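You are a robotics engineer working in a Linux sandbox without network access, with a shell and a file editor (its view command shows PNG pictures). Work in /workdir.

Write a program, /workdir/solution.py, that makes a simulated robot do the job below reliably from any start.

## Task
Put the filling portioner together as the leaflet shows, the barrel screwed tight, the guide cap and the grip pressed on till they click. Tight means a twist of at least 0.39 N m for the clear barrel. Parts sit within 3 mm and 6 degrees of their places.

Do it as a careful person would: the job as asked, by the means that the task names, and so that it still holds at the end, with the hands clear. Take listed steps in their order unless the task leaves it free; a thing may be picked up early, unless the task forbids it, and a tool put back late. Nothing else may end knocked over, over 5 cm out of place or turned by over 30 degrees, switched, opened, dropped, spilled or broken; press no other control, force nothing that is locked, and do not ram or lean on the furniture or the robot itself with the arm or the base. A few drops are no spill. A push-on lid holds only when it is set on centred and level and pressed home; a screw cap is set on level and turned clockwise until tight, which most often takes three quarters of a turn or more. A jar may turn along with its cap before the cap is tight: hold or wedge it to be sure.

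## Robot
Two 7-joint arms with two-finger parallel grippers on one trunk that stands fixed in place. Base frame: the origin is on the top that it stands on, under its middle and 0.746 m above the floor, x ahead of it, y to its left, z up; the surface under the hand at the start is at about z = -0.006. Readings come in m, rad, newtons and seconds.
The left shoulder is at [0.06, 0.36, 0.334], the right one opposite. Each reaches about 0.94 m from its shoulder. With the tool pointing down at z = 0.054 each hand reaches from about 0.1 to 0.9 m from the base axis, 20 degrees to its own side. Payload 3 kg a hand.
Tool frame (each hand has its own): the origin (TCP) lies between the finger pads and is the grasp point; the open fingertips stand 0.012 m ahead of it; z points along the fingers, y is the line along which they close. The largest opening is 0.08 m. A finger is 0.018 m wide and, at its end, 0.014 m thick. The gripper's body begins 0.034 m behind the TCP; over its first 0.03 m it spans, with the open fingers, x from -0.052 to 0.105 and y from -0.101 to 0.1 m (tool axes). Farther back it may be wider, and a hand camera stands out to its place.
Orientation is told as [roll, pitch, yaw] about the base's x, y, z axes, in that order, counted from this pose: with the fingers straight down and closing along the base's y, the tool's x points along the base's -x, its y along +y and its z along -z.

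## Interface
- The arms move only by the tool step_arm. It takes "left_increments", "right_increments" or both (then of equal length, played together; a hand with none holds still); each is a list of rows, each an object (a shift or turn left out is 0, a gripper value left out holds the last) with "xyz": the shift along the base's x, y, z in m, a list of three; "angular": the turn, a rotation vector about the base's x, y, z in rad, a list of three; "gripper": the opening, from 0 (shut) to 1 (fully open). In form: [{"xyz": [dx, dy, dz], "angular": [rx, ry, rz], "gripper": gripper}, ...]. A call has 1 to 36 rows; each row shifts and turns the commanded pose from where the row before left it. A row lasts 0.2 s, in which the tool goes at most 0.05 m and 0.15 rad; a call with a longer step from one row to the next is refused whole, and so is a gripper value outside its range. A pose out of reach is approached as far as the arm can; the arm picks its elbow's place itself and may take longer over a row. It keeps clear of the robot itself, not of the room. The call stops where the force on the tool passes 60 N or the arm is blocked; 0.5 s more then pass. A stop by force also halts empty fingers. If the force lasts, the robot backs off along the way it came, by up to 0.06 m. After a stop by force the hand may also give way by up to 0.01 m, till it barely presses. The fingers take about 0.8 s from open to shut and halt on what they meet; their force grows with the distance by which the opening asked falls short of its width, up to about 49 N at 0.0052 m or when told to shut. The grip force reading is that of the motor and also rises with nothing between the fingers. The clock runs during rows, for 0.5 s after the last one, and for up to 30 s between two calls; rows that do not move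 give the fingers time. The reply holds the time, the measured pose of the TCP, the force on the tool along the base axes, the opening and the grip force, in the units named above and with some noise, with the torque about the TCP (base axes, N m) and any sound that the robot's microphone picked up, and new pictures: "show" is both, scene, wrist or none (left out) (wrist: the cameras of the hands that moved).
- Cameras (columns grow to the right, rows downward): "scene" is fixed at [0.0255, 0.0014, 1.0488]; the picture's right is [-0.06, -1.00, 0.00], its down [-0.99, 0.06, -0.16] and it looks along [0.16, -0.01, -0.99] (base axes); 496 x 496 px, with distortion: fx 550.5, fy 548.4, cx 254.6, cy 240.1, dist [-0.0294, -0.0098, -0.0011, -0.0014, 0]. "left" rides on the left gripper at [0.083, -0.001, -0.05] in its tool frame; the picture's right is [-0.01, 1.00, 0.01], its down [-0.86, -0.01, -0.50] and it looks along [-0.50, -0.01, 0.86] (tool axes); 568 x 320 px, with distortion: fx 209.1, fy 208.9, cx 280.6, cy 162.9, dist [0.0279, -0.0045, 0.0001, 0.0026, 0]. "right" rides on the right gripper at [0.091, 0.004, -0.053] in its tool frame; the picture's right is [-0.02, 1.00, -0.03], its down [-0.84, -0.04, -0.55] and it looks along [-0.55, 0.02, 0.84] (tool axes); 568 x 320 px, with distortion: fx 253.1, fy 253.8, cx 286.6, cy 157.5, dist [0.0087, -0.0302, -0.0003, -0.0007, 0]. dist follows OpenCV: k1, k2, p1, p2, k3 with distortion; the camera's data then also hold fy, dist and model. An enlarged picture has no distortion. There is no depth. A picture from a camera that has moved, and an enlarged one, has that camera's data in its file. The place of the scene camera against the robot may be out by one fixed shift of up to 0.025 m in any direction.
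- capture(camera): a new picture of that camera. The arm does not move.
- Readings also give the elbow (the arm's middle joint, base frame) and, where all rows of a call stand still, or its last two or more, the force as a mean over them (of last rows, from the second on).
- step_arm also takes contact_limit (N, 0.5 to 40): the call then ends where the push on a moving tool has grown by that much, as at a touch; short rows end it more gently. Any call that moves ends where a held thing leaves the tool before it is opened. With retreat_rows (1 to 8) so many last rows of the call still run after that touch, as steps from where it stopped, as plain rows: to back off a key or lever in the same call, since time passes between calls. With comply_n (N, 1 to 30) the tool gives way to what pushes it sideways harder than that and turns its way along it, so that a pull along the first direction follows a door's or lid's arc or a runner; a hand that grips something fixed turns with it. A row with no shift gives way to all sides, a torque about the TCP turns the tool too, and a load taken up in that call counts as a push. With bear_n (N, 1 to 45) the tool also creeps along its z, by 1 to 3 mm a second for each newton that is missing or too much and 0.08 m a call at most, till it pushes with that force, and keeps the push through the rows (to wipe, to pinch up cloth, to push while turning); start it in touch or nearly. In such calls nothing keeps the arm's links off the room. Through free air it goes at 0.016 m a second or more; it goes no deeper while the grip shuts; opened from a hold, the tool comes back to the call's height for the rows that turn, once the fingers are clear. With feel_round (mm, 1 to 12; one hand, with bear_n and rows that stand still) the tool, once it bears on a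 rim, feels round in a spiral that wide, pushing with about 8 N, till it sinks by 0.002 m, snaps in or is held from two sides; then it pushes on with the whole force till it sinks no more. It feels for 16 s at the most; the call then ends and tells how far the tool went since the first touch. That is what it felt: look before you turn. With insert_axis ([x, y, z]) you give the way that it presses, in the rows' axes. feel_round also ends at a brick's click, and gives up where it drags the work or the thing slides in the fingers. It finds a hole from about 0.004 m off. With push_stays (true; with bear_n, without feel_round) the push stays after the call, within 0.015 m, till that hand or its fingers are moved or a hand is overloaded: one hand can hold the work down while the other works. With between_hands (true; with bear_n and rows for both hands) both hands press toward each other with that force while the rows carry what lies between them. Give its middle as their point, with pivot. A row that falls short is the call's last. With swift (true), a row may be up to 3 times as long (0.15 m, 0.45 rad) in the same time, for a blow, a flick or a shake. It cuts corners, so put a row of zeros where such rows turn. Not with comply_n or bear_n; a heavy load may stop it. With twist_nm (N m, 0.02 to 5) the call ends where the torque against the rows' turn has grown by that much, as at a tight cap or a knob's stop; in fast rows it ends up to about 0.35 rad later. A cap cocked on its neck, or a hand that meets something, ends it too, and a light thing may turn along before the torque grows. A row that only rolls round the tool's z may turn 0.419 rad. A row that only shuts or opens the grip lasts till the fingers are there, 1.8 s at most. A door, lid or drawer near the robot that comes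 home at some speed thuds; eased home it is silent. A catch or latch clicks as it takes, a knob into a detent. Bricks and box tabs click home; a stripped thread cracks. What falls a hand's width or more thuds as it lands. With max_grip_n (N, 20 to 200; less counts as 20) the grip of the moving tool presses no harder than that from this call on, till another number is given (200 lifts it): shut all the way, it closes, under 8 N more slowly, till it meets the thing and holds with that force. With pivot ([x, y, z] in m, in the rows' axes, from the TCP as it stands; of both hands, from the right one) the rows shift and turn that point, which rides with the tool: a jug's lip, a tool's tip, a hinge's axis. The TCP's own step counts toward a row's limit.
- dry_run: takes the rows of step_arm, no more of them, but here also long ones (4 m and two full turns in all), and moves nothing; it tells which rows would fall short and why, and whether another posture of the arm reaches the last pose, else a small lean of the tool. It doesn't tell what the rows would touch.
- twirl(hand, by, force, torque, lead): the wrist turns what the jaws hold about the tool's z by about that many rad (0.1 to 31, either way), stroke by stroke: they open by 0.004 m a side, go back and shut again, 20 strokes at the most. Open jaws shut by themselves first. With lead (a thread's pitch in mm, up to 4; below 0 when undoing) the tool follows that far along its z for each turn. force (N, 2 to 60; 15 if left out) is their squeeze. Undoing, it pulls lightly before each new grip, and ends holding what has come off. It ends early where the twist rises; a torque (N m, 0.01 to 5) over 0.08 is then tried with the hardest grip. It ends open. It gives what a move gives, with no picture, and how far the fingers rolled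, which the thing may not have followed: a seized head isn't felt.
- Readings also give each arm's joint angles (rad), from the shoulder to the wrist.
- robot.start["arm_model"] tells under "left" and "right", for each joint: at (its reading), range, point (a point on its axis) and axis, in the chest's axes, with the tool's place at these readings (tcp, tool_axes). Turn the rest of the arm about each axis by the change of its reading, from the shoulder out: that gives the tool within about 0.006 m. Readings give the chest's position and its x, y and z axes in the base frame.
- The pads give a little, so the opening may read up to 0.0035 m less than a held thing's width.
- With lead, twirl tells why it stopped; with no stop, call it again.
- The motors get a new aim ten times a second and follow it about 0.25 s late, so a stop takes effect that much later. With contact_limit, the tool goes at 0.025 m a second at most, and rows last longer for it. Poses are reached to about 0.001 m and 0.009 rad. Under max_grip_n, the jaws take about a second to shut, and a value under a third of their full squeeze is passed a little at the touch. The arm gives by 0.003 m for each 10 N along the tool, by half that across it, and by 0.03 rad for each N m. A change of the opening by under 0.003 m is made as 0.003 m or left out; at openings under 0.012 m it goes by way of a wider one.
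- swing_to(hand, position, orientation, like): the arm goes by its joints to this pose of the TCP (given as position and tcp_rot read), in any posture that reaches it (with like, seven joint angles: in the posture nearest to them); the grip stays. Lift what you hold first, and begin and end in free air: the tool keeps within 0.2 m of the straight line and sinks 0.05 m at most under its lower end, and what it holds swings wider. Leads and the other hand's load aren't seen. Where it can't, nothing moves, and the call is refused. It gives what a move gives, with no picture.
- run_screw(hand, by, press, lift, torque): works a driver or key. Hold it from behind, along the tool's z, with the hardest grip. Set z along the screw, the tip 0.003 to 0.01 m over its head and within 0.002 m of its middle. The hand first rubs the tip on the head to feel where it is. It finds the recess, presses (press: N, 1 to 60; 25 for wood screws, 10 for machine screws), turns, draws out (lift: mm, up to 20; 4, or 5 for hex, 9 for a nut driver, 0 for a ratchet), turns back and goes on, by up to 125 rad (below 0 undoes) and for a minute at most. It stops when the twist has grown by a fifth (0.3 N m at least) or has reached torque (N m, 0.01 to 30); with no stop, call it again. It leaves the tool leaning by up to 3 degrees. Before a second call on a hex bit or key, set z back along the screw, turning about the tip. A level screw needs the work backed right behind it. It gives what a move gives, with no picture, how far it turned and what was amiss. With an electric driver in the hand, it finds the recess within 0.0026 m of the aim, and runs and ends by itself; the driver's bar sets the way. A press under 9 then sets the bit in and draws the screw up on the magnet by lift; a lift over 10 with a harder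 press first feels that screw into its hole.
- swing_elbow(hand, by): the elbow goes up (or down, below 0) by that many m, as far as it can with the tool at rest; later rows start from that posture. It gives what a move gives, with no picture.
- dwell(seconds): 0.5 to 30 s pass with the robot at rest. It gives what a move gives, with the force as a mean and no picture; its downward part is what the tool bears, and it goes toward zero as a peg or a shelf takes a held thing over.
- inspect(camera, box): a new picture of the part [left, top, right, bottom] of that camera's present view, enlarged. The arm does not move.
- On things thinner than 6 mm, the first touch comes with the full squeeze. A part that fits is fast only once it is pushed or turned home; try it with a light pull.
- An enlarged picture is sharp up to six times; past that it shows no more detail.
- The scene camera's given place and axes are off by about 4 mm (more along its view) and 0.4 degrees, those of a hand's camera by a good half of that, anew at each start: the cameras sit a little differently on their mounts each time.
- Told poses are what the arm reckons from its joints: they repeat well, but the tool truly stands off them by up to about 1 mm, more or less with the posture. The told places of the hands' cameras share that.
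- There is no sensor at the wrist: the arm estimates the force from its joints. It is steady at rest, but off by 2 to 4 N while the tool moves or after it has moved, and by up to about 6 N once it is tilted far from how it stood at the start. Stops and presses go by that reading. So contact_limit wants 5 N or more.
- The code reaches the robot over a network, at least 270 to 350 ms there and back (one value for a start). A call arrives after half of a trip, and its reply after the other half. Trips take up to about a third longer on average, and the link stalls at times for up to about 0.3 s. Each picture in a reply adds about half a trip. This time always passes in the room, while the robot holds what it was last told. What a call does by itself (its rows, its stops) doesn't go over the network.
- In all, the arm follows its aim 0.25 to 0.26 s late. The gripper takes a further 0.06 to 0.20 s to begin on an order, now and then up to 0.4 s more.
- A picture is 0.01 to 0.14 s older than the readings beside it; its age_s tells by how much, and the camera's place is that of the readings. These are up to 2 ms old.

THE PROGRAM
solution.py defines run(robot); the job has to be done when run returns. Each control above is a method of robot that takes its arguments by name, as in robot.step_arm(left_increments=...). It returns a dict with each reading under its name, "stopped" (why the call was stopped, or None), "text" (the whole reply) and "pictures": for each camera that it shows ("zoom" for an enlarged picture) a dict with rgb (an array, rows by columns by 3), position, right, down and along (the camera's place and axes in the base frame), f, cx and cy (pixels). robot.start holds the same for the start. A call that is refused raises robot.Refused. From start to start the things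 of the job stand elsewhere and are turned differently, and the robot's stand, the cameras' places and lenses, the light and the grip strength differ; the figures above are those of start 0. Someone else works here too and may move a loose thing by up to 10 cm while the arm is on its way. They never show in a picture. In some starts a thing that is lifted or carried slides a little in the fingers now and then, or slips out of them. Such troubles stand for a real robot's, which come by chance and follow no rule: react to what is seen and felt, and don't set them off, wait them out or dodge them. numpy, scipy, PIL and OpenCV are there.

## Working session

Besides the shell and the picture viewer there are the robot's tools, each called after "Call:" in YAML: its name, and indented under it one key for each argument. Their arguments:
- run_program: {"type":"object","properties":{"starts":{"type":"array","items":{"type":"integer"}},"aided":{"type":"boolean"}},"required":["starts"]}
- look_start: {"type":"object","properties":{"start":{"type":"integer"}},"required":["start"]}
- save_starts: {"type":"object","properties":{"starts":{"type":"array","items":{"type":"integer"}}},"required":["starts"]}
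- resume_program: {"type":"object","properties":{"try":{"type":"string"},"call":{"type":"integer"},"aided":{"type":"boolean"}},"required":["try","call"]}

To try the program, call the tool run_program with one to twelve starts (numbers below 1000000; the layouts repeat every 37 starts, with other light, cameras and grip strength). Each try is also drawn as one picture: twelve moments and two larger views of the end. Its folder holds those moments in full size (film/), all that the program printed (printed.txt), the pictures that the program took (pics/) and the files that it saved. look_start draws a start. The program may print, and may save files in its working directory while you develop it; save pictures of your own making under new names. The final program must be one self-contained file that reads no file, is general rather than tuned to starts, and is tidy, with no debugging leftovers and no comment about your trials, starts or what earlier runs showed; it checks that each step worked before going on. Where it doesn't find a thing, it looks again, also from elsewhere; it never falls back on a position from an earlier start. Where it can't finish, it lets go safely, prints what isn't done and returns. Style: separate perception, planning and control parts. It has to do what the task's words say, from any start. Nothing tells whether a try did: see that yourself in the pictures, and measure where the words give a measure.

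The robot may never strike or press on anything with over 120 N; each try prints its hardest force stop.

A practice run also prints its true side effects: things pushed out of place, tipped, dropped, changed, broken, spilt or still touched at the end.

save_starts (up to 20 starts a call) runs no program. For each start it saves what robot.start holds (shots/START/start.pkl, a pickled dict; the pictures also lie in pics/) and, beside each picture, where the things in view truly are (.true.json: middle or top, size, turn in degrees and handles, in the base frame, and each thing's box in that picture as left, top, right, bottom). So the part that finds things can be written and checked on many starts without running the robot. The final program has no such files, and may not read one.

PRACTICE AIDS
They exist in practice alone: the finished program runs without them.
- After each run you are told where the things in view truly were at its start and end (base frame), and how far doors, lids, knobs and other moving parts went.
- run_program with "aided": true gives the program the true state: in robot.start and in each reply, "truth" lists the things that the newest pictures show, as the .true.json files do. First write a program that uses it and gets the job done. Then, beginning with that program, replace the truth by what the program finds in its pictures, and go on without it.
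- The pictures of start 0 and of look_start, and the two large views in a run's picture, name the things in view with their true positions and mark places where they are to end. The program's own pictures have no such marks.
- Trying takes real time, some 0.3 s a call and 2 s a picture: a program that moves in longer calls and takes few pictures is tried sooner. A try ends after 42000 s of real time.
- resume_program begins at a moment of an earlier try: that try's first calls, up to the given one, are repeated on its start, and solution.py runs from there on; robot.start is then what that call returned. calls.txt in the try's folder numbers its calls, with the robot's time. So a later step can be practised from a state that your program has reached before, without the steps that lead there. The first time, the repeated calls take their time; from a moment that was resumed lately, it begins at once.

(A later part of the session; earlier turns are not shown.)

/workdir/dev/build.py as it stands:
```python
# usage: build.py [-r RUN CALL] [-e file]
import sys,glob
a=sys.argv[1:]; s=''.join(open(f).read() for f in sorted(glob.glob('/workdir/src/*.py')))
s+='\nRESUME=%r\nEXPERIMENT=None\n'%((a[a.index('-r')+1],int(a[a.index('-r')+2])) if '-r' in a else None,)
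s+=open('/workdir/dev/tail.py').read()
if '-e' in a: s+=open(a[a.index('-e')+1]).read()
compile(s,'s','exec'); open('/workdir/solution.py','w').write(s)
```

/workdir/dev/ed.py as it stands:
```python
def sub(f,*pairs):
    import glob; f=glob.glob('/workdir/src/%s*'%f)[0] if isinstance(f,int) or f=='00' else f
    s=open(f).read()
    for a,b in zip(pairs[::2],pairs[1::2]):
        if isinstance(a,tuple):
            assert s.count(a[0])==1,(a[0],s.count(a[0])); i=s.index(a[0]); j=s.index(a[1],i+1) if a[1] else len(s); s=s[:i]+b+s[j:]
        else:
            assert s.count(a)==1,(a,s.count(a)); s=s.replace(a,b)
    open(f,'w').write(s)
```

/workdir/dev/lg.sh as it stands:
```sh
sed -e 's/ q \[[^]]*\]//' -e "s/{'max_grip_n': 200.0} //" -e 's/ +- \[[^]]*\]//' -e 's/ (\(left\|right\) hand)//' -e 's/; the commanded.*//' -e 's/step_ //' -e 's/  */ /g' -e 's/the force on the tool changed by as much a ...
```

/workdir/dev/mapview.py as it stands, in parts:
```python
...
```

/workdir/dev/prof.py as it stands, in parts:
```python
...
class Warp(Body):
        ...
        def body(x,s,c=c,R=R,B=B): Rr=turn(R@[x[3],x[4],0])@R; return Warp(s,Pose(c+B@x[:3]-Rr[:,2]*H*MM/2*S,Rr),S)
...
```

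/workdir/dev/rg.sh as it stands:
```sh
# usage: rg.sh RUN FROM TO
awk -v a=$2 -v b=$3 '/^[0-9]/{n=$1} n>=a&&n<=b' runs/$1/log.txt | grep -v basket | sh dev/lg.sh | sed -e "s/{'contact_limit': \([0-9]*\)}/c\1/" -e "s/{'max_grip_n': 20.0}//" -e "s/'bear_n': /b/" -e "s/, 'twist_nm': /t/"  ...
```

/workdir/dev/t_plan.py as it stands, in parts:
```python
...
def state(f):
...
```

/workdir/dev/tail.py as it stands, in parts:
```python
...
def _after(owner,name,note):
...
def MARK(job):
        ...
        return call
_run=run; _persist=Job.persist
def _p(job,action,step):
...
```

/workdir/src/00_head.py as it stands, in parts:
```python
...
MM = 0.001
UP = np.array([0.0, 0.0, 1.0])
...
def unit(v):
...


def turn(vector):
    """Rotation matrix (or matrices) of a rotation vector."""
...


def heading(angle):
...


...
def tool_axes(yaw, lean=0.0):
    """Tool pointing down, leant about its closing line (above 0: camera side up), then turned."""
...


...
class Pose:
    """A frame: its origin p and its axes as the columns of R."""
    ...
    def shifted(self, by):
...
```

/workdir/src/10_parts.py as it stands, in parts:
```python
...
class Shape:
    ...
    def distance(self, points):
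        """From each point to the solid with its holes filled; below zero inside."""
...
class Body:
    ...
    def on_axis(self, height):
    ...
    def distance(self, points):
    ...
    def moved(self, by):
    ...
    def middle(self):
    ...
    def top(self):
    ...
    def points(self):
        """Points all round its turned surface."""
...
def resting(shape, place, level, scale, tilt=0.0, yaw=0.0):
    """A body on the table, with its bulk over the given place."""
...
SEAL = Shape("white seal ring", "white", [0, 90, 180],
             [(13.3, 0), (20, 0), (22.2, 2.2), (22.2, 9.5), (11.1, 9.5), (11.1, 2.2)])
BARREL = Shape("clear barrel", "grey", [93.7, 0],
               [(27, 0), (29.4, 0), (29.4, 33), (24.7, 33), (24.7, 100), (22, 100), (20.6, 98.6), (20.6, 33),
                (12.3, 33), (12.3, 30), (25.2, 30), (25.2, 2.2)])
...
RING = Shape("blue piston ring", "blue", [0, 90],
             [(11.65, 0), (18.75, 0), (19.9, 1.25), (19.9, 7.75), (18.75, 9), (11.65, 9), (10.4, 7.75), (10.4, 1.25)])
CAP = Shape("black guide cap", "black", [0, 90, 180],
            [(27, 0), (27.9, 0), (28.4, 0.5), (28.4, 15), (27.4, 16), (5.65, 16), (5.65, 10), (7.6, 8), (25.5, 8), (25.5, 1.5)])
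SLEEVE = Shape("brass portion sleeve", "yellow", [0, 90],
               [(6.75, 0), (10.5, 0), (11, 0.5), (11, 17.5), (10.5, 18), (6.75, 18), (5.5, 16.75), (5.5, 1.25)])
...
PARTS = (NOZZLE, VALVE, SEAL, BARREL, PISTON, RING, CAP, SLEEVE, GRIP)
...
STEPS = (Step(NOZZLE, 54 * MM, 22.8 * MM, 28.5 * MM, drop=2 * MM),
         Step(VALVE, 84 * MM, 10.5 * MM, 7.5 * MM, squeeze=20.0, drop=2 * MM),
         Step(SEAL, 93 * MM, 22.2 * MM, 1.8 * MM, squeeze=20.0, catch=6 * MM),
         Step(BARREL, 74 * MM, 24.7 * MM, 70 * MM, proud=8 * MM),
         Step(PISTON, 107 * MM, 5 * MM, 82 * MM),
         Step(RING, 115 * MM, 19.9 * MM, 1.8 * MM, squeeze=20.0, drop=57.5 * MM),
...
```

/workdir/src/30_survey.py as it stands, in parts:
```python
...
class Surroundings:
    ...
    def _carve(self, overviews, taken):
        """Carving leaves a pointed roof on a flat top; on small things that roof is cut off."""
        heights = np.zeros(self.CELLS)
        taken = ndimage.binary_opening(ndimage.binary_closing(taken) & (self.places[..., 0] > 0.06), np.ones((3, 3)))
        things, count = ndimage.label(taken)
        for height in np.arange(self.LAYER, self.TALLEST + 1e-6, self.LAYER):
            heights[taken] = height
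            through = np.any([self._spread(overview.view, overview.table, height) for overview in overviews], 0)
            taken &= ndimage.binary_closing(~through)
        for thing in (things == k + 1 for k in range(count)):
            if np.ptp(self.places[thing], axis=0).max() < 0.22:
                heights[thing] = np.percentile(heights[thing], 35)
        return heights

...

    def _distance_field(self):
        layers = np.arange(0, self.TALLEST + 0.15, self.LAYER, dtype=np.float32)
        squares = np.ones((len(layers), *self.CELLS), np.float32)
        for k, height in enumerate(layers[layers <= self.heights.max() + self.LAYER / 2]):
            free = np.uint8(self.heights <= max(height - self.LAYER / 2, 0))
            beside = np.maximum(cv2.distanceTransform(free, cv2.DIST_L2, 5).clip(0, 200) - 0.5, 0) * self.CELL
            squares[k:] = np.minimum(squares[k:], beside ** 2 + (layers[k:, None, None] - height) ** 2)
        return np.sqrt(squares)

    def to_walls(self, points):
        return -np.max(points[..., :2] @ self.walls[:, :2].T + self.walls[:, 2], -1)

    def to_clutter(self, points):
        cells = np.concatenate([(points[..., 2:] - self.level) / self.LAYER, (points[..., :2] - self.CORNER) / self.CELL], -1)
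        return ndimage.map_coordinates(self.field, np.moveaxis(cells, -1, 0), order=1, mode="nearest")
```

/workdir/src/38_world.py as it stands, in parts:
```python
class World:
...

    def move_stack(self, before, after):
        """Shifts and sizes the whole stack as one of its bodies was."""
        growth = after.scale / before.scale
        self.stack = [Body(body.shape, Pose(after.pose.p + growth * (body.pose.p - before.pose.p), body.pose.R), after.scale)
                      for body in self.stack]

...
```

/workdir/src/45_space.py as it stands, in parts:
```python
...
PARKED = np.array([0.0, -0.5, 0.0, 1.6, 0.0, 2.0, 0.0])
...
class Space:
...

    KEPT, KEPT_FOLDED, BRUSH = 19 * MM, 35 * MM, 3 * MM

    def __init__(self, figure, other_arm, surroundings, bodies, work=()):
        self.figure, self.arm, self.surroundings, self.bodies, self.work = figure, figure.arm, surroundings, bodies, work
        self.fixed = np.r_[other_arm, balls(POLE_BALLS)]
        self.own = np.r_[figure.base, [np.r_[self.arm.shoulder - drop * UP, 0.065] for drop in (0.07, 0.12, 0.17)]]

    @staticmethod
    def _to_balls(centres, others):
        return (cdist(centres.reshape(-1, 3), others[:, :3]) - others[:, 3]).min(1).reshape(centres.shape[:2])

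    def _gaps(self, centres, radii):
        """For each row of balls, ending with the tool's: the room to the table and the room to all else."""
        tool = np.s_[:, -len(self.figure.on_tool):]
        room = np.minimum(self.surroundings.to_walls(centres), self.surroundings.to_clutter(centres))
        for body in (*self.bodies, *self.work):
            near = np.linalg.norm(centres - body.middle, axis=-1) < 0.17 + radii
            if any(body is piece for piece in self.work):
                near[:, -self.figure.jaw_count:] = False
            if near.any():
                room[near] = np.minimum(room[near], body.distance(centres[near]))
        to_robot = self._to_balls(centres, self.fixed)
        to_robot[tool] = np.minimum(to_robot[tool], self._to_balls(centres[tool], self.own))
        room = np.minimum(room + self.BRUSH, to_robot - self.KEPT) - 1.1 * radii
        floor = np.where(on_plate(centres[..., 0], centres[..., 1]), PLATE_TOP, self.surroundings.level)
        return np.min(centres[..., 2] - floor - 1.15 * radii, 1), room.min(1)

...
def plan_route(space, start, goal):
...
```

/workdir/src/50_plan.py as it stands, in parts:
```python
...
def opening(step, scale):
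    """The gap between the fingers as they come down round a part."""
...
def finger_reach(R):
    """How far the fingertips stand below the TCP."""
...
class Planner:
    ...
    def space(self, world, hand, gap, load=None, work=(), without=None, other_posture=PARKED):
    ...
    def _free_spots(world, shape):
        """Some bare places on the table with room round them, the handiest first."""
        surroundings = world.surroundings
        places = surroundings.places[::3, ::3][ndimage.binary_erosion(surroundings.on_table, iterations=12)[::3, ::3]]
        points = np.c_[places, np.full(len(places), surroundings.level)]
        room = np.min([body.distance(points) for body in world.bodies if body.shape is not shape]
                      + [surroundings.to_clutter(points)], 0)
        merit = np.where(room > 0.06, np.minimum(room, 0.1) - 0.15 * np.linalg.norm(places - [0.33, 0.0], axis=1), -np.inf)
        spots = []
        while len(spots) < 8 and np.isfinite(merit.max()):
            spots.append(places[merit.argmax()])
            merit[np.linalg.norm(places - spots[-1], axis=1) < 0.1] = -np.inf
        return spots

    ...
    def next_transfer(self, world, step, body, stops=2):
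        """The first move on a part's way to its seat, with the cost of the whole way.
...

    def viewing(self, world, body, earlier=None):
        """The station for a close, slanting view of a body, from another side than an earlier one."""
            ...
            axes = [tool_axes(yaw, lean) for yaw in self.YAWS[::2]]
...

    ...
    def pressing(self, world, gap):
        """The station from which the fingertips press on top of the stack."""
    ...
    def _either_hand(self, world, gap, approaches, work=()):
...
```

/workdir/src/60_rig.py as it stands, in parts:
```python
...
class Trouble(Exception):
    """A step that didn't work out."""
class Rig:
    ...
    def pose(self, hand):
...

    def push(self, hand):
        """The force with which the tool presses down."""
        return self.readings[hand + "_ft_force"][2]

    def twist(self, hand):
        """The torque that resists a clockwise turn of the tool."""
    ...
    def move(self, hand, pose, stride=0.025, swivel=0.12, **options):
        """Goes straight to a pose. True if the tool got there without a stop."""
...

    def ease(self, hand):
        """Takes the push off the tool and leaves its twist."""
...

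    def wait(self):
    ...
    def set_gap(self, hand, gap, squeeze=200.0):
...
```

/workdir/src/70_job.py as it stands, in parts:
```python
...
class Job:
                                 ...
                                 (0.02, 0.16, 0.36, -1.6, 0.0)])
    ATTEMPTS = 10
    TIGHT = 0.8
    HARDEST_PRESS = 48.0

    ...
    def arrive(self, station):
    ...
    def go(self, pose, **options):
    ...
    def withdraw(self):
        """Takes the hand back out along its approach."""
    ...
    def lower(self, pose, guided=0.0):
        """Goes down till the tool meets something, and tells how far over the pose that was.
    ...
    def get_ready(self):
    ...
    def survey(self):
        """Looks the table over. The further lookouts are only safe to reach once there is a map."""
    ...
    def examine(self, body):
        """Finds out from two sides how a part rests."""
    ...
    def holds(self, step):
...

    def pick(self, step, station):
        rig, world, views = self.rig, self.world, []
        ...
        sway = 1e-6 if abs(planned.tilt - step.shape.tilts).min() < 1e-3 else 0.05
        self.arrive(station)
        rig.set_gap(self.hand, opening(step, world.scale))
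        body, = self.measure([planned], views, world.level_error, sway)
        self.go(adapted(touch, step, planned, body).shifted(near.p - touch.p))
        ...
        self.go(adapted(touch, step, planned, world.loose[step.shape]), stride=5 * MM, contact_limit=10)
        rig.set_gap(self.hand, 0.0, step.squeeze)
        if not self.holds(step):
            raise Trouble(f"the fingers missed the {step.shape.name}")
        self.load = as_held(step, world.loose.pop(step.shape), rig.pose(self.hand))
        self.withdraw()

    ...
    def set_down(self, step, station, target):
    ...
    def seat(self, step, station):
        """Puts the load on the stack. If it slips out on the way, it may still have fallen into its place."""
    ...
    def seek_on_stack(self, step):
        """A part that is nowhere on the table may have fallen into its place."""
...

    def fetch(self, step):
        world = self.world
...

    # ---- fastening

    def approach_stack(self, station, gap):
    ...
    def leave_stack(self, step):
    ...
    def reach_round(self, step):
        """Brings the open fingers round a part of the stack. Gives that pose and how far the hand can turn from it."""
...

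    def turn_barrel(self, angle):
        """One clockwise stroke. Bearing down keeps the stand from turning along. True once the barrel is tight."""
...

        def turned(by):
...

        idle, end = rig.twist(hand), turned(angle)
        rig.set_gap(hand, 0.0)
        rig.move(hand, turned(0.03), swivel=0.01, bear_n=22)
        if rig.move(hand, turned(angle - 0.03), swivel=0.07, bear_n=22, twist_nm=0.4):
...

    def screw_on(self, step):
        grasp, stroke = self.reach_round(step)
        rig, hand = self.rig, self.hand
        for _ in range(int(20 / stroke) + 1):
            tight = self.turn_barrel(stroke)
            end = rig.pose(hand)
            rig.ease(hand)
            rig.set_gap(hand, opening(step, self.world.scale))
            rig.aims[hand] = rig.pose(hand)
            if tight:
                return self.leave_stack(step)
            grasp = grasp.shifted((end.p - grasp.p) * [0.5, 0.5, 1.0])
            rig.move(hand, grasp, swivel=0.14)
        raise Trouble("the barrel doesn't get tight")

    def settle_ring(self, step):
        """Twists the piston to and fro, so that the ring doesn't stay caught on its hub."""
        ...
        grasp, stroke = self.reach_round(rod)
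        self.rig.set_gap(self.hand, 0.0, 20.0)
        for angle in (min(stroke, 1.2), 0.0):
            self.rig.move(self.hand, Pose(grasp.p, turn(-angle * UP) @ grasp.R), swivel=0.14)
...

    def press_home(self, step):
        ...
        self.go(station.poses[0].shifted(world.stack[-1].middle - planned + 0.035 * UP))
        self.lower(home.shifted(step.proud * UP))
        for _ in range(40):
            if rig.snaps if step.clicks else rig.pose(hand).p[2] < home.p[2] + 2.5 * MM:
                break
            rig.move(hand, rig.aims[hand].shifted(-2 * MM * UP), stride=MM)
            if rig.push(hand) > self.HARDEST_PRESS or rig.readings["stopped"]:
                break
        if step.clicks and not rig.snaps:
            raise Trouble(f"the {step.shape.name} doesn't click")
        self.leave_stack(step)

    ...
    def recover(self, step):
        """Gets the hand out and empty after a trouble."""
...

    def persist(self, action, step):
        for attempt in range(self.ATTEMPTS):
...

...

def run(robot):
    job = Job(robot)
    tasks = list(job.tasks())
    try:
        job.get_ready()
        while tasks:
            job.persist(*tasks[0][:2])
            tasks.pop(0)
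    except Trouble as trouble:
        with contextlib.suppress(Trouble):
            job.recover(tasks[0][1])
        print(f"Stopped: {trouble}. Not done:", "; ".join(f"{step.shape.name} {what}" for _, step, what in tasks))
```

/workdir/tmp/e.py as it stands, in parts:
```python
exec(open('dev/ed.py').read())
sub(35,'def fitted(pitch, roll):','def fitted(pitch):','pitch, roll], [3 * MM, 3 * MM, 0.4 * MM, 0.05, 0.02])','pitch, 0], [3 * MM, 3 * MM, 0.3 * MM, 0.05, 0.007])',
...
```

```bash
cd /workdir && export OMP_NUM_THREADS=1 && cp -r src /tmp/src_bak3 && python3 - <<'E'
exec(open('dev/ed.py').read())
sub(30,'''        """Carving leaves a pointed roof on a flat top; on small things that roof is cut off."""''',
'''        """Carving leaves a pointed roof on a flat top. Small things get that cut off, and their dents filled."""''',
'''                heights[thing] = np.percentile(heights[thing], 35)
''','''                hull = cv2.convexHull(np.int32(np.argwhere(thing)[:, ::-1]))
                cv2.fillConvexPoly(heights, hull, np.percentile(heights[thing], 35))
''',
('    def _distance_field(self):','    def to_walls'),
'''    def _distance_field(self):
        """The distance to the mapped things, layer by layer; below zero inside them."""
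        layers = np.arange(0, self.TALLEST + 0.15, self.LAYER, dtype=np.float32)
        squares, depths = (np.full((len(layers), *self.CELLS), value, np.float32) for value in (1, 0))
        for k, height in enumerate(layers[layers <= self.heights.max() + self.LAYER / 2]):
            free = np.uint8(self.heights <= max(height - self.LAYER / 2, 0))
            beside, within = ((cv2.distanceTransform(mask, cv2.DIST_L2, 5) - 0.5).clip(0, 200) * self.CELL
                              for mask in (free, 1 - free))
            squares[k:] = np.minimum(squares[k:], beside ** 2 + (layers[k:, None, None] - height) ** 2)
            depths[k] = np.clip(self.heights - height, 0, within)
        return np.sqrt(squares) - depths

''')
sub(60,'''    def push(self, hand):
        """The force with which the tool presses down."""
        return self.readings[hand + "_ft_force"][2]
''','''    def force(self, hand):
        return np.array(self.readings[hand + "_ft_force"])

    def push(self, hand):
        """The force with which the tool presses down."""
        return self.force(hand)[2]
''')
sub(70,'''    def pick(self, step, station):''','''    def grab(self, step, squeeze):
        self.rig.set_gap(self.hand, 0.0, squeeze)
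        if not self.holds(step):
            raise Trouble(f"the fingers missed the {step.shape.name}")

    def pick(self, step, station):''',
'''        rig.set_gap(self.hand, 0.0, step.squeeze)
        if not self.holds(step):
            raise Trouble(f"the fingers missed the {step.shape.name}")
        self.load = as_held''','''        self.grab(step, step.squeeze)
        self.load = as_held''',
'''        idle, end = rig.twist(hand), turned(angle)
        rig.set_gap(hand, 0.0)
''','''        idle, end = rig.twist(hand), turned(angle)
        self.grab(step, step.squeeze)
''','def turn_barrel(self, angle):','def turn_barrel(self, step, angle):',
('    def screw_on(self, step):','    def settle_ring'),
'''    def screw_on(self, step):
        grasp, stroke = self.reach_round(step)
        rig, hand = self.rig, self.hand
        for _ in range(int(20 / stroke) + 1):
            begin = rig.pose(hand)
            tight = self.turn_barrel(step, stroke)
            grasp = grasp.shifted((rig.pose(hand).p - begin.p) * [0.5, 0.5, 1.0])
            rig.ease(hand)
            rig.set_gap(hand, opening(step, self.world.scale))
            rig.aims[hand] = rig.pose(hand)
            if tight:
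                return self.leave_stack(step)
            self.go(grasp, swivel=0.14)
        raise Trouble("the barrel doesn't get tight")

''',
'''        self.rig.set_gap(self.hand, 0.0, 20.0)
        for angle in''','''        self.grab(rod, 20.0)
        for angle in''',
('        self.lower(home.shifted(step.proud * UP))','        if step.clicks and not rig.snaps'),
'''        self.lower(home.shifted(step.proud * UP))
        for _ in range(40):
            if rig.snaps if step.clicks else rig.pose(hand).p[2] < home.p[2] + 2.5 * MM:
                break
            rig.press_straight(hand, 2 * MM)
            if rig.push(hand) > self.HARDEST_PRESS or rig.readings["stopped"]:
                rig.wait()
                break
''',
('    def persist(self, action, step):','def run(robot):'),
'''    def do(self, step):
        """Puts one part in its place and fastens it. After a trouble, it looks the table over and tries anew."""
        fasten = {BARREL: self.screw_on, RING: self.settle_ring}.get(step.shape, self.press_home)
        for attempt in range(self.ATTEMPTS):
            try:
                if attempt:
                    self.recover(step)
                if attempt or not self.world.stack:
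                    self.survey()
                self.fetch(step)
                return fasten(step)
            except Trouble:
                self.world.doubtful.add(step.shape)
                if attempt == self.ATTEMPTS - 1:
                    raise


''')
s=open('src/70_job.py').read(); s=s[:s.index('def run(robot):')]+'''def run(robot):
    job, steps = Job(robot), list(STEPS)
    try:
        job.get_ready()
        while steps:
            job.do(steps[0])
            steps.pop(0)
    except Trouble as trouble:
        with contextlib.suppress(Trouble):
            job.recover(steps[0])
        print(f"Stopped: {trouble}. Not fitted:", ", ".join(step.shape.name for step in steps))
'''
open('src/70_job.py','w').write(s)
sub(60,'''    def ease(self, hand):''','''    def press_straight(self, hand, depth):
        """Aims deeper, and gives way to the side load that the arm's bending brings."""
        self.move(hand, self.aims[hand].shifted(np.r_[self.GIVE / 2 * self.force(hand)[:2], -depth]), stride=depth / 2)

    def ease(self, hand):''')
sub('dev/tail.py',('_run=run; _persist','def run(robot):'),'''_run=run; _do=Job.do
def _p(job,step):
    job.task=2*STEPS.index(step); MARK(job); return _do(job,step)
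Job.do=_p
_after(Job,'fetch',lambda r,job,step:MARK(job))
def WORK(job):
    for s in STEPS[job.task//2:]: job.do(s)
''')
E
python3 dev/build.py; ls runs/034_start83/state3* runs/034_start28/state1*; (timeout 550 python3 dev/t_plan.py 6 7 8 9 2 0 1 3 4 5 10 11 12 14 15 16 18 20 > tmp/a.txt 2>&1 &) ; timeout 550 python3 dev/t_plan.py 32 13 17 19 24 29 30 33 21 22 23 25 27 28 31 34 35 36 > tmp/b.txt 2>&1; sleep 15; cat tmp/a.txt tmp/b.txt | grep "NO\|([5-9]\.\|([1-9][0-9]\.\|Error" | sed -e 's/ [a-z]*:[LR][^( ]*\(([1-4]\.[0-9])\)\?+* / /g' | cut -c1-170; cat tmp/a.txt tmp/b.txt | wc -l
```

```text
runs/034_start28/state108.pkl
runs/034_start28/state154.pkl
runs/034_start83/state311.pkl
runs/034_start83/state332.pkl
runs/034_start83/state352.pkl
6 20s/1 val:L-0.4,-0.4(2.4)+ bar:L-0.0,1.5(5.4)+++L0.2,0.2(1.3) scr2.4(2.0) rin:L0.9,0.9(4.7)+ sle:L0.4,0.4(1.4) gri:L0.4,0.4(1.4)
9 28s/3 val:L bar:R-0.0,1.5(5.4)+L(1.3)+ scr2.4(0.2) rin:R-0.2,-0.2(3.1)++++ sle:L+ gri:R-0.4,-0.4(8.2)
2 20s/1 val:R(1.9) bar:L0.7,-0.9(7.5)++R0.2,0.2(1.1)+ scr2.4(0.4) rin:R sle:L0.2,0.2 gri:R(2.2)+++
0 21s/1 val:R bar:R-0.0,1.5(5.9)+R scr2.4(0.2) rin:L-0.2,-0.2(1.3) sle:L-0.6,-0.6(2.4)++ gri:R
1 31s/0 val:R bar:L(5.7)+R0.9,-0.7(3.2)L scr2.4(0.4) rin:L sle:R+ gri:L0.4,0.4(1.8)
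3 25s/1 val:R-0.4,-0.4(2.5)++ bar:L-0.0,1.5(6.7)+R(1.1)+++++ scr2.4(1.1) rin:L-0.2,-0.2(1.8)+ sle:R+++ gri:R(1.6)+
5 34s/6 val:L-0.2,-0.2(1.9) bar:L(5.9)R0.4,-1.2(3.5)+++++L scr2.4(0.4) rin:L0.2,0.2(1.5)+ sle:L(2.5)+++++ gri:L
11 35s/1 val:L bar:R-0.2,-0.2(8.2)++R-0.2,1.4(4.1)++L+ scr2.4(2.0) rin:L sle:L gri:L-0.2,-0.2(1.1)
14 28s/1 val:R bar:L(7.7)+L-0.2,1.4(3.8)+L0.2,0.2 scr2.4(0.3) rin:R0.2,0.2(1.5)+++ sle:L-0.4,-0.4(2.5)++ gri:R+
15 22s/0 val:L0.2,0.2(1.0) bar:L-0.0,1.5(5.2)R scr2.4(0.5) rin:L0.2,0.2(1.3) sle:L-0.2,-0.2(1.4)++ gri:R0.2,0.2(1.1)
18 16s/1 val:R(2.1)+ bar:R-0.0,1.5(6.7)+++L scr2.4(0.3) rin:L0.2,0.2(1.2) sle:R(1.2)++ gri:L-0.2,-0.2
32 37s/1 val:L rin:R-0.6,-0.6(8.0)++ bar:R-0.4,-0.4(9.1)+L0.0,1.5(4.2)++L scr2.4(0.6) rin:L-0.6,-0.6(7.7)+ sle:L gri:L-0.2,-0.2(1.4)
17 32s/2 val:L bar:R(10.6)+++++R0.4,-1.2(3.5)+++L scr2.4(0.4) rin:L-0.6,-0.6(10.1)+++++ sle:R+ gri:L
19 29s/3 val:R0.2,0.2(1.4)+ bar:L-0.0,1.5(5.0)R+ scr2.4(1.0) rin:R(1.3)++ sle:R0.2,0.2(1.0) gri:L+
24 30s/9 val:L0.2,0.2(1.8)+ bar:L-0.2,1.4(4.1)++R scr2.4(0.5) rin:R-0.6,-0.6(8.3)++ sle:R-0.2,-0.2(1.2) gri:L+
29 9s/0 val:R0.2,0.2 bar:NONE[0.325 0.229] scr2.4(0.4) rin:R sle:R gri:R
22 25s/1 val:R0.2,0.2(1.3)+ bar:L0.7,-0.9(5.0)+R(1.2)++ scr2.4(0.4) rin:L++ sle:R-0.2,-0.2(1.6) gri:L0.2,0.2(1.1)
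23 23s/1 val:L(2.1) bar:R0.4,-1.2(6.0)++L-0.2,-0.2(1.6)++ scr2.4(0.3) rin:L-0.2,-0.2(2.8)++ sle:L+ gri:L+
27 32s/1 val:L-0.2,-0.2(1.3)+ bar:R0.0,1.5(5.0)++L-0.2,-0.2(1.5)+++ scr2.4(0.9) rin:R-0.6,-0.6(2.6) sle:L0.4,0.4(2.2)+ gri:L+
28 25s/7 val:R-0.4,-0.4(2.1) bar:L-0.0,1.5(7.6)+++R scr2.4(0.5) rin:R(2.2)+++ sle:R gri:R-0.2,-0.2(1.0)
34 29s/3 val:R0.2,0.2(1.0) bar:L0.0,1.5(7.1)+++R0.2,0.2(1.2)+ scr2.4(0.3) rin:R-0.2,-0.2(3.8)++ sle:L++ gri:L++
35 12s/1 val:R bar:L-0.0,1.5(9.1)++R+ scr2.4(0.3) rin:L sle:L-0.2,-0.2(1.5) gri:L-0.4,-0.4(2.0)
35
```

```bash
cd /workdir && export OMP_NUM_THREADS=1 && python3 - <<'E'
exec(open('dev/ed.py').read())
sub(30,'''    def to_clutter(self, points):''','''    def to_border(self, points):
        """How far points lie inside the open part of the table."""
        field = ndimage.distance_transform_edt(self.on_table) - ndimage.distance_transform_edt(~self.on_table)
        cells = np.moveaxis((points[..., :2] - self.CORNER) / self.CELL, -1, 0)
        return self.CELL * ndimage.map_coordinates(field, cells, order=1, mode="nearest")

    def to_clutter(self, points):''')
sub(38,'''    def move_stack(self, before, after):''','''    def room_for(self, shape, points):
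        """How far points are from the table's border and from all things but one part."""
        return np.min([body.distance(points) for body in self.bodies if body.shape is not shape]
                      + [self.surroundings.to_clutter(points), self.surroundings.to_border(points)], 0)

    def move_stack(self, before, after):''')
sub(50,('''    @staticmethod
    def _free_spots''','        spots = []'),'''    @staticmethod
    def _handiness(world, shape, places):
        """The room round places on the table, and how good they are to work at."""
        room = world.room_for(shape, np.c_[places, np.full(len(places), world.level)])
        return room, np.minimum(room, 0.1) - 0.15 * np.linalg.norm(places - [0.33, 0.0], axis=1)

    def _free_spots(self, world, shape):
        """Some bare places on the table with room round them, the handiest first."""
        places = world.surroundings.places[::3, ::3].reshape(-1, 2)
        room, merit = self._handiness(world, shape, places)
        merit[room < 0.06] = -np.inf
''',
'''    def viewing(self, world, body, earlier=None):''','''    def nudging(self, world, body):
        """The station from which shut fingers push a part out of a tight spot, and where the part should end."""
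        centre = body.on_axis(body.shape.bulk)
        height = max(body.bottom + 4 * MM, body.top - 35 * MM)
        pushes = np.array([length * heading(body.yaw + yaw) for length in (0.04, 0.08) for yaw in self.YAWS])
        least = min(world.room_for(body.shape, body.points).min() - 2 * MM, 5 * MM)
        for push in pushes[np.argsort(-self._handiness(world, body.shape, (centre + pushes)[:, :2])[1])]:
            if world.room_for(body.shape, np.linspace(body.points, body.points + push, 6)).min() < least:
                continue
            way = unit(push)
            behind = np.r_[centre[:2], height] - (np.max((centre - body.points) @ way) + 12 * MM) * way
            track = np.linspace(behind + push, behind - 10 * MM * way, 4)
            track = np.r_[track, track[-1] + np.outer([0.05, 0.1], UP)]
            for lean in self.LEANS[:7]:
                axes = [tool_axes(np.arctan2(way[1], way[0]) + yaw, lean) for yaw in self.YAWS[::6]]
                approaches = [[Pose(place + finger_reach(R) * UP, R) for place in track] for R in axes]
                if station := self._either_hand(world, 0.0, approaches, [body]):
                    return station, body.moved(Pose(push, np.eye(3)))
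        return None, body

    def viewing(self, world, body, earlier=None):''')
sub(70,('    def fetch(self, step):','    # ---- fastening'),'''    def nudge(self, body):
        """Pushes a part away from where no hand can take it."""
        station, target = self.planner.nudging(self.world, body)
        if station is None:
            raise Trouble(f"no way to take the {body.shape.name}")
        end, *_, begin, _, _ = station.poses
        self.arrive(replace(station, poses=station.poses[-3:]))
        self.rig.set_gap(self.hand, 0.0)
        self.go(begin, stride=5 * MM, contact_limit=10)
        self.rig.move(self.hand, end, stride=5 * MM, contact_limit=10)
        self.world.loose[body.shape] = target
        self.world.doubtful.add(body.shape)
        self.go(begin)
        self.withdraw()

    def fetch(self, step):
        world = self.world
        if not world.stack:
            raise Trouble("the stand isn't found")
        for _ in range(self.MOVES):
            if world.stack[-1].shape is step.shape:
                return
            if step.shape not in world.loose:
                return self.seek_on_stack(step)
            if step.shape in world.doubtful:
                self.examine(world.loose[step.shape])
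            if transfer := self.planner.next_transfer(world, step, world.loose[step.shape]):
                self.carry_out(step, transfer)
            else:
                self.nudge(world.loose[step.shape])
        raise Trouble(f"the {step.shape.name} gets no nearer to its place")

    def carry_out(self, step, transfer):
        self.pick(step, transfer.pick)
        if transfer.seated:
            self.seat(step, transfer.place)
        else:
            self.set_down(step, transfer.place, transfer.target)
        del self.planner.failures[-2:]

''','    ATTEMPTS = 10\n','    ATTEMPTS, MOVES = 10, 8\n',
'''        self.arrive(replace(station, poses=station.poses[-3:]))
''','''        self.arrive(station)
        self.station = replace(station, poses=station.poses[-3:])
''')
E
cat > dev/t_rand.py <<'E'
# usage: t_rand.py SEED SECONDS  -- random moved/tipped parts on the 18-view maps
import sys; A=sys.argv[1:]
exec(open('/workdir/dev/diag.py').read())
def first(r): return min((f for f in glob.glob(r+'/state*.pkl') if int(f.split('state')[1][:-4])>20),key=lambda f:int(f.split('state')[1][:-4]))
def convex(w):
    S=w.surroundings; L,n=ndimage.label(S.heights>0)
    for k in range(n):
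        t=L==k+1
        if np.ptp(S.places[t],axis=0).max()<.22: cv2.fillConvexPoly(S.heights,cv2.convexHull(np.int32(np.argwhere(t)[:,::-1])),S.heights[t].max())
    S.field=S._distance_field()
def solve(w,P,step):
    o=''
    for k in range(6):
        b=w.loose[step.shape]; T=P.next_transfer(w,step,b)
        if T is None:
            st,t=P.nudging(w,b)
            if st is None: return o+'STUCK'
            o+='nudge%s '%np.round((t.middle-b.middle)[:2]*1000); w.loose[step.shape]=t
            if plan_route(P.space(w,st.hand,0.08),PARKED,st.posture) is None: o+='NOROUTE '
            continue
        if plan_route(P.space(w,T.pick.hand,0.08),PARKED,T.pick.posture) is None: o+='NOROUTE '
        return o+'ok %.1f'%T.cost
    return o+'ENDLESS'
def case(seed):
    rng=np.random.default_rng(seed); r=rng.choice(RUNS); w,P=state(first(r)); convex(w); k=rng.integers(9); step=STEPS[k]; sh=step.shape
    for x in STEPS[:k]: del w.loose[x.shape]; w.stack.append(w.seat(x))
    for _ in range(200):
        b=resting(sh,w.loose[sh].middle+rng.uniform(.03,.1)*heading(rng.uniform(0,6.3)),w.level,w.scale,0.0 if sh in(SEAL,RING,CAP) and rng.random()<.7 else rng.choice(sh.tilts),rng.uniform(0,6.3))
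        if min([x.distance(b.points).min() for x in w.bodies if x.shape is not sh]+[w.surroundings.to_clutter(b.points).min(),w.surroundings.to_border(b.points).min()+.012])>0: break
    w.loose[sh]=b; return r,w,P,step
RUNS=sorted(glob.glob('runs/03[34]_start*'))
if A:
  t0=time.time()
  for seed in range(int(A[0]),10**6):
    if time.time()-t0>float(A[1]): break
    r,w,P,step=case(seed); b=w.loose[step.shape]; t1=time.time()
    print(seed,r[5:],step.shape.name,b.middle[:2].round(3),'t%.0f'%np.degrees(b.tilt),solve(w,P,step),'%.0fs'%(time.time()-t1),flush=True)
E
python3 - <<'E'
import sys
exec(open('dev/t_rand.py').read())
for f,sh in (('034_start29/state107',BARREL),('033_start22/state393',SLEEVE)):
    w,P=state(f'runs/{f}.pkl'); convex(w); t=time.time(); print(solve(w,P,STEPS[PARTS.index(sh)]),time.time()-t)
E
```

```text
nudge[ 23. -77.] ok 5.9 9.068422317504883
nudge[-58. -55.] ok 9.1 9.372823715209961
```

```bash
cd /workdir && export OMP_NUM_THREADS=1 && python3 dev/build.py -r 034_start83 352 && (python3 dev/t_rand.py 0 900 > tmp/r0.txt 2>&1 &); cd /workdir; (OMP_NUM_THREADS=1 python3 dev/t_rand.py 5000 900 > tmp/r1.txt 2>&1 &); sleep 1
```

```text
(no output)
```

Call:
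resume_program:
  try: "034_start83"
  call: 352
  aided: true

```text
start 83: the program ran to its end; ended at 1444 s after 402 calls; force stops 0; side effects: none; picture: runs/035_start83/film.png
truly, at the start (base frame, m): portioner stand middle [0.328, -0.03, 0.036], turned 101.0 degrees; steel nozzle middle [0.313, -0.235, 0.015], turned 177.0 degrees; red valve middle [0.25, -0.173, 0.005], turned 143.0 degrees; white seal ring middle [0.434, 0.257, 0.001], turned 157.0 degrees; piston middle [0.441, -0.213, 0.047], turned 59.0 degrees; blue piston ring middle [0.193, -0.442, 0.001], turned 9.0 degrees; brass portion sleeve middle [0.462, 0.104, 0.005], turned 173.0 degrees; clear barrel middle [0.225, 0.131, 0.023], turned 151.0 degrees; black guide cap middle [0.449, -0.05, 0.005], turned -108.0 degrees; red piston grip middle [0.18, 0.287, 0.012], turned -65.0 degrees; portioner leaflet middle [0.628, 0.088, 0.138], turned -84.0 degrees; small bamboo basket middle [0.383, -0.55, 0.023], turned 21.0 degrees; small bamboo basket middle [0.562, -0.591, 0.023], turned 0.0 degrees; drying block middle [0.292, 0.27, 0.013], turned -125.0 degrees
truly, at the end (base frame, m): portioner stand middle [0.329, -0.03, 0.036], turned 102.0 degrees; piston middle [0.338, -0.027, 0.147], turned 44.0 degrees; blue piston ring middle [0.338, -0.028, 0.108], turned 115.0 degrees; brass portion sleeve middle [0.338, -0.028, 0.176], turned -156.0 degrees; clear barrel middle [0.338, -0.028, 0.113], turned -90.0 degrees; black guide cap middle [0.338, -0.028, 0.16], turned 102.0 degrees; red piston grip middle [0.338, -0.027, 0.201], turned 62.0 degrees; portioner leaflet middle [0.628, 0.088, 0.138], turned -84.0 degrees; drying block middle [0.292, 0.27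, 0.013], turned -125.0 degrees
T 371 the red piston grip doesn't click
T 429 the red piston grip doesn't click
T 485 the red piston grip doesn't click
T 541 the red piston grip doesn't click
T 596 the red piston grip doesn't click
T 652 the red piston grip doesn't click
T 708 the red piston grip doesn't click
```

```bash
cd /workdir && sh dev/rg.sh 035_start83 359 372 120 | awk 'NR<3||NR>7'; grep -B1 "TROUBLE" runs/035_start83/log.txt | grep -v "^--\|TROUBLE" | sh dev/lg.sh | cut -c1-120;  grep -B2 "snap" runs/035_start83/log.txt | sh dev/lg.sh | cut -c1-150; sh dev/rg.sh 034_start83 304 332 130 | grep -v "measure stack\|swing\|stand\|MARK"
```

```text
359 r 699.6 c8 [338.3 -26.7 230.1] [0. 0. 0.52] F [3.8,1.0,-0.3] T 0.06 gap 0.0 48.9 stopped in row 17: touch
 # LOWER 0.1
365 r 708.3 [338.6 -26.7 230. ] [0.01 0. 0.52] F [-1.1,-1.9,27.4] T 0.09 gap 0.0 48.6 
366 r 709.8 [338.5 -27.1 229.6] [0.01 0. 0.52] F [-4.7,-3.7,32.0] T 0.05 gap 0.0 49.1 
367 r 711.2 [338.5 -27.1 229.6] [ 0.01 -0. 0.52] F [-5.2,-4.4,37.0] T 0.05 gap 0.0 48.7 
368 r 712.7 [338.3 -27. 229.3] [ 0. -0.01 0.52] F [-3.7,-3.2,40.6] T 0.11 gap 0.0 48.9 
369 r 714.1 [338.2 -27.1 229.3] [ 0.01 -0.01 0.52] F [-3.2,-1.7,44.4] T 0.09 gap 0.0 49.0 
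370 r 715.6 [338. -27.2 229.3] [ 0.01 -0.01 0.52] F [-1.5,-1.5,48.3] T 0.11 gap 0.0 49.0 
371 dwell r 717.4 {'seconds': 1.0} [338. -27.3 229.2] [ 0.01 -0.01 0.52] F [-1.8,-1.5,48.4] T 0.07 gap 0.0 48.6 
 # TROUBLE 371 the red piston grip doesn't click ['WORK','_p','do','press_home']
372 dwell r 719.2 {'seconds': 1.0} [338. -27.3 229.2] [ 0.01 -0.01 0.52] F [-1.8,-1.5,48.2] T 0.08 gap 0.0 49.2 
371 dwell r 717.4 {'seconds': 1.0} [338. -27.3 229.2] [ 0.01 -0.01 0.52] F [-1.8, -1.5, 48.4] T 0.07 gap 0.0 48.6 
429 dwell r 822.9 {'seconds': 1.0} [ 381.4 -360.5 695.9] [-0. -0.04 0. ] F [1.7, 1.2, -1.2] T 0.13 gap 79.6 0.1 
485 dwell r 931.5 {'seconds': 1.0} [338.1 -27. 229. ] [-0.01 0.01 -2.88] F [-3.0, -3.9, 51.2] T 0.14 gap 0.0 49.6 
541 dwell r 1036.1 {'seconds': 1.0} [ 381.9 -360.1 695.7] [-0. -0.04 0. ] F [1.0, 0.0, -0.1] T 0.15 gap 79.9 0.1 
596 dwell r 1142.7 {'seconds': 1.0} [ 382.1 -359.9 695.7] [ 0. -0.04 0. ] F [2.2, 0.1, 0.2] T 0.2 gap 79.9 0.1 
652 dwell r 1251.5 {'seconds': 1.0} [338.7 -27.8 228.9] [ 0.02 0. -0.79] F [-1.6, -1.6, 50.4] T 0.16 gap 0.0 51.0 
708 dwell r 1353.4 {'seconds': 1.0} [338.8 -26.6 229. ] [-0.01 -0.01 1.83] F [-3.5, -4.1, 50.4] T 0.09 gap 0.0 49.9 
708 dwell r 1353.4 {'seconds': 1.0} [338.8 -26.6 229. ] [-0.01 -0.01 1.83] F [-3.5, -4.1, 50.4] T 0.09 gap 0.0 49.9 
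 # TROUBLE 708 the red piston grip doesn't click ['WORK', '_p', 'do', 'press_home']
709 dwell r 1355.3 {'seconds': 1.0} [338.5 -26.7 228. ] [-0.01 -0.01 1.83] F [-3.7, -3.9, 48.7] T 0.03 gap 0.0 50.0 heard: snap 
304 l 603.3 [338. -27.2 217.9] [0.01 0. 0.52] F [1.0,-0.9,-0.2] T -0.07 gap 19.4 66.3 
305 l 607.0 c8 [338.3 -28. 188.8] [0.01 0. 0.52] F [0.8,-0.2,0.3] T 0.06 gap 19.4 66.4 stopped in row 14: touch
306 l 608.5 c8 [338.3 -28.1 188.8] [0.01 0. 0.52] F [0.4,-0.2,0.4] T 0.06 gap 19.4 66.2 stopped in row 3: touch
307 l 610.4 c20 [338.4 -28.1 188.8] [0. 0. 0.52] F [0.5,-2.7,1.3] T 0.12 gap 19.4 66.3 stopped in row 5: touch
308 l 612.7 c35 [338.5 -28.3 188.4] [-0. 0. 0.53] F [0.9,0.1,1.8] T -0.02 gap 19.4 65.5 stopped in row 7: touch
 # LOWER 5.2
309 l 613.9 [338.7 -27.2 188.2] [-0. 0. 0.53] F [0.6,-1.0,1.5] T -0.04 gap 36.4 0.1 
310 l 615.6 [338.3 -26.2 282.4] [-0.01 0. 0.53] F [0.2,-2.6,-0.5] T -0.15 gap 36.4 0.2 
 # measure seat brass portion sleeve [ 0.22 -0.18 0.32 0. ] tilt 0 sup 0.85 scale 0.9343 bottom 173.1 ERR [-0.16 0.16 0.55] 1
 # measure seat brass portion sleeve [ 0.28 -0.15 5.09 0. ] tilt 0 sup 0.85 scale 0.9343 bottom 172.9 ERR [-0.1 0.19 0.42] 1
 # TRUTH brass portion sleeve [[0.338,-0.028,0.181],-157.0,1,[0.173,0.19]]
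314 r 623.1 [337.7 -28.2 306.4] [-0. -0. 0.52] F [1.0,1.2,-0.3] T 0.21 gap 15.5 0.0 
316 r 625.4 [337.8 -27.8 246.5] [-0. -0. 0.52] F [1.8,-0.3,1.1] T 0.13 gap 15.5 0.0 
318 r 627.5 [338.6 -28.7 237.3] [-0. -0. 0.52] F [2.1,-0.5,-0.9] T 0.14 gap 15.5 0.1 
319 r 631.9 c8 [338.4 -28.4 201.9] [-0. -0. 0.52] F [-0.1,0.0,0.5] T 0.08 gap 15.5 0.1 stopped in row 17: touch
320 r 633.3 c8 [338.5 -28.2 201.9] [-0. -0. 0.52] F [2.1,1.9,0.3] T 0.19 gap 15.5 0.1 stopped in row 3: touch
 # LOWER 4.5
321 r 634.7 [338.7 -28.1 201.9] [0. 0. 0.52] F [-0.5,0.4,5.7] T 0.19 gap 15.5 0.6 
322 r 636.2 [338.7 -28.1 201.8] [0. 0. 0.52] F [-2.3,-1.5,10.9] T 0.19 gap 15.7 0.5 
323 r 637.6 [338.7 -28.2 201.7] [ 0. -0. 0.52] F [-2.4,-0.4,14.8] T 0.19 gap 15.7 0.5 
324 r 639.1 [338.7 -28.1 201.7] [ 0. -0. 0.52] F [-3.9,-2.2,19.8] T 0.19 gap 15.7 0.5 
325 r 640.6 [338.7 -28.1 201.6] [ 0.01 -0. 0.52] F [-5.3,-3.5,24.6] T 0.2 gap 15.7 0.8 
326 r 642.0 [338.8 -28. 201.5] [ 0.01 -0. 0.52] F [-6.2,-4.9,29.1] T 0.21 gap 15.7 0.8 
327 r 643.5 [339.1 -27.8 201.3] [ 0.01 -0. 0.52] F [-5.2,-5.9,33.4] T 0.16 gap 15.7 0.7 
328 r 644.9 [339.3 -27.6 200.2] [ 0.01 -0.01 0.52] F [-3.5,-5.9,34.7] T 0.0 gap 15.7 0.9 
329 r 646.4 [339.2 -27.6 199.8] [ 0.01 -0.01 0.52] F [-4.1,-7.2,38.8] T 0.03 gap 15.7 0.9 
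330 r 648.4 [338.4 -28.1 303.4] [ 0.01 -0.01 0.52] F [4.3,0.0,-0.1] T 0.22 gap 15.5 0.0 
331 r 649.4 [339.7 -27.7 306.7] [ 0.01 -0.01 0.52] F [3.0,-0.2,-0.5] T 0.15 gap 15.5 0.1 
 # measure seat brass portion sleeve [0.85 0.71 3.47 0. ] tilt 1 sup 0.90 scale 0.9316 bottom 171.9 ERR [ 0.89 -0.5 1.45] 1
 # TRUTH brass portion sleeve [[0.338,-0.027,0.179],-157.0,1,[0.171,0.188]]
 # PLAN red piston grip tilt 0 right lean -0.59 -> -0.59 seated cost 9.6
```

```bash
cd /workdir && cat > dev/x_jam.py <<'E'
def EXPERIMENT(job):
    rig,world=job.rig,job.world; step=STEPS[7]
    gap = 3 * step.shape.bore * world.scale
    station = job.planner.pressing(world, gap); planned = world.stack[-1].middle
    job.approach_stack(station, gap)
    hand, home = job.hand, station.poses[0].shifted(world.seat(step).middle - planned)
    job.go(station.poses[0].shifted(world.stack[-1].middle - planned + 0.035 * UP))
    job.lower(home)
    def z(): return '%.1f/%.0f'%((rig.pose(hand).p[2]-home.p[2])*1000,rig.push(hand))
    o=[]
    while rig.push(hand)<20: rig.press_straight(hand,2*MM)
    o.append(z())
    for k in range(3): rig.wait(); o.append(z())
    o.append('twist')
    for a in (.15,-.3,.3,-.15):
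        rig.move(hand,Pose(rig.aims[hand].p,turn(a*UP)@rig.aims[hand].R),swivel=.05); o.append(z())
    o.append('press')
    for k in range(20):
        if rig.push(hand)<48: rig.press_straight(hand,2*MM)
        else: rig.wait()
        o.append(z())
    print(*o)
E
python3 dev/build.py -r 034_start83 311 -e dev/x_jam.py
```

```text
(no output)
```

Call:
resume_program:
  try: "034_start83"
  call: 311
  aided: true

```text
start 83: the program ran to its end; ended at 687 s after 41 calls; force stops 0; side effects: portion sleeve is still touched; picture: runs/036_start83/film.png
truly, at the start (base frame, m): portioner stand middle [0.328, -0.03, 0.036], turned 101.0 degrees; steel nozzle middle [0.313, -0.235, 0.015], turned 177.0 degrees; red valve middle [0.25, -0.173, 0.005], turned 143.0 degrees; white seal ring middle [0.434, 0.257, 0.001], turned 157.0 degrees; piston middle [0.441, -0.213, 0.047], turned 59.0 degrees; blue piston ring middle [0.193, -0.442, 0.001], turned 9.0 degrees; brass portion sleeve middle [0.462, 0.104, 0.005], turned 173.0 degrees; clear barrel middle [0.225, 0.131, 0.023], turned 151.0 degrees; black guide cap middle [0.449, -0.05, 0.005], turned -108.0 degrees; red piston grip middle [0.18, 0.287, 0.012], turned -65.0 degrees; portioner leaflet middle [0.628, 0.088, 0.138], turned -84.0 degrees; small bamboo basket middle [0.383, -0.55, 0.023], turned 21.0 degrees; small bamboo basket middle [0.562, -0.591, 0.023], turned 0.0 degrees; drying block middle [0.292, 0.27, 0.013], turned -125.0 degrees
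truly, at the end (base frame, m): portioner stand middle [0.328, -0.029, 0.036], turned 102.0 degrees; white seal ring middle [0.339, -0.027, 0.089], turned 67.0 degrees; piston middle [0.337, -0.027, 0.147], turned 56.0 degrees; blue piston ring middle [0.337, -0.027, 0.109], turned 129.0 degrees; brass portion sleeve middle [0.337, -0.027, 0.176], turned -162.0 degrees; clear barrel middle [0.338, -0.027, 0.113], turned -86.0 degrees; black guide cap middle [0.338, -0.027, 0.16], turned 106.0 degrees; red piston grip middle [0.18, 0.287, 0.012], turned -65.0 degrees; portioner leaflet middle [0.628, 0.088, 0.138], turned -84.0 degrees; drying block middle [0.292, 0.27, 0.013], turned -125.0 degrees
4.8/24 4.8/24 4.8/24 4.8/24 twist 4.4/21 -0.5/10 -0.5/9 -0.5/11 press -0.6/17 -0.6/21 -0.7/26 -0.7/30 -0.7/35 -0.8/38 -0.9/43 -0.9/49 -0.9/50 -0.9/50 -0.9/50 -0.9/50 -0.9/50 -0.9/50 -0.9/50 -0.9/49 -0.9/49 -0.9/49 -0.9/49 -0.9/49
```

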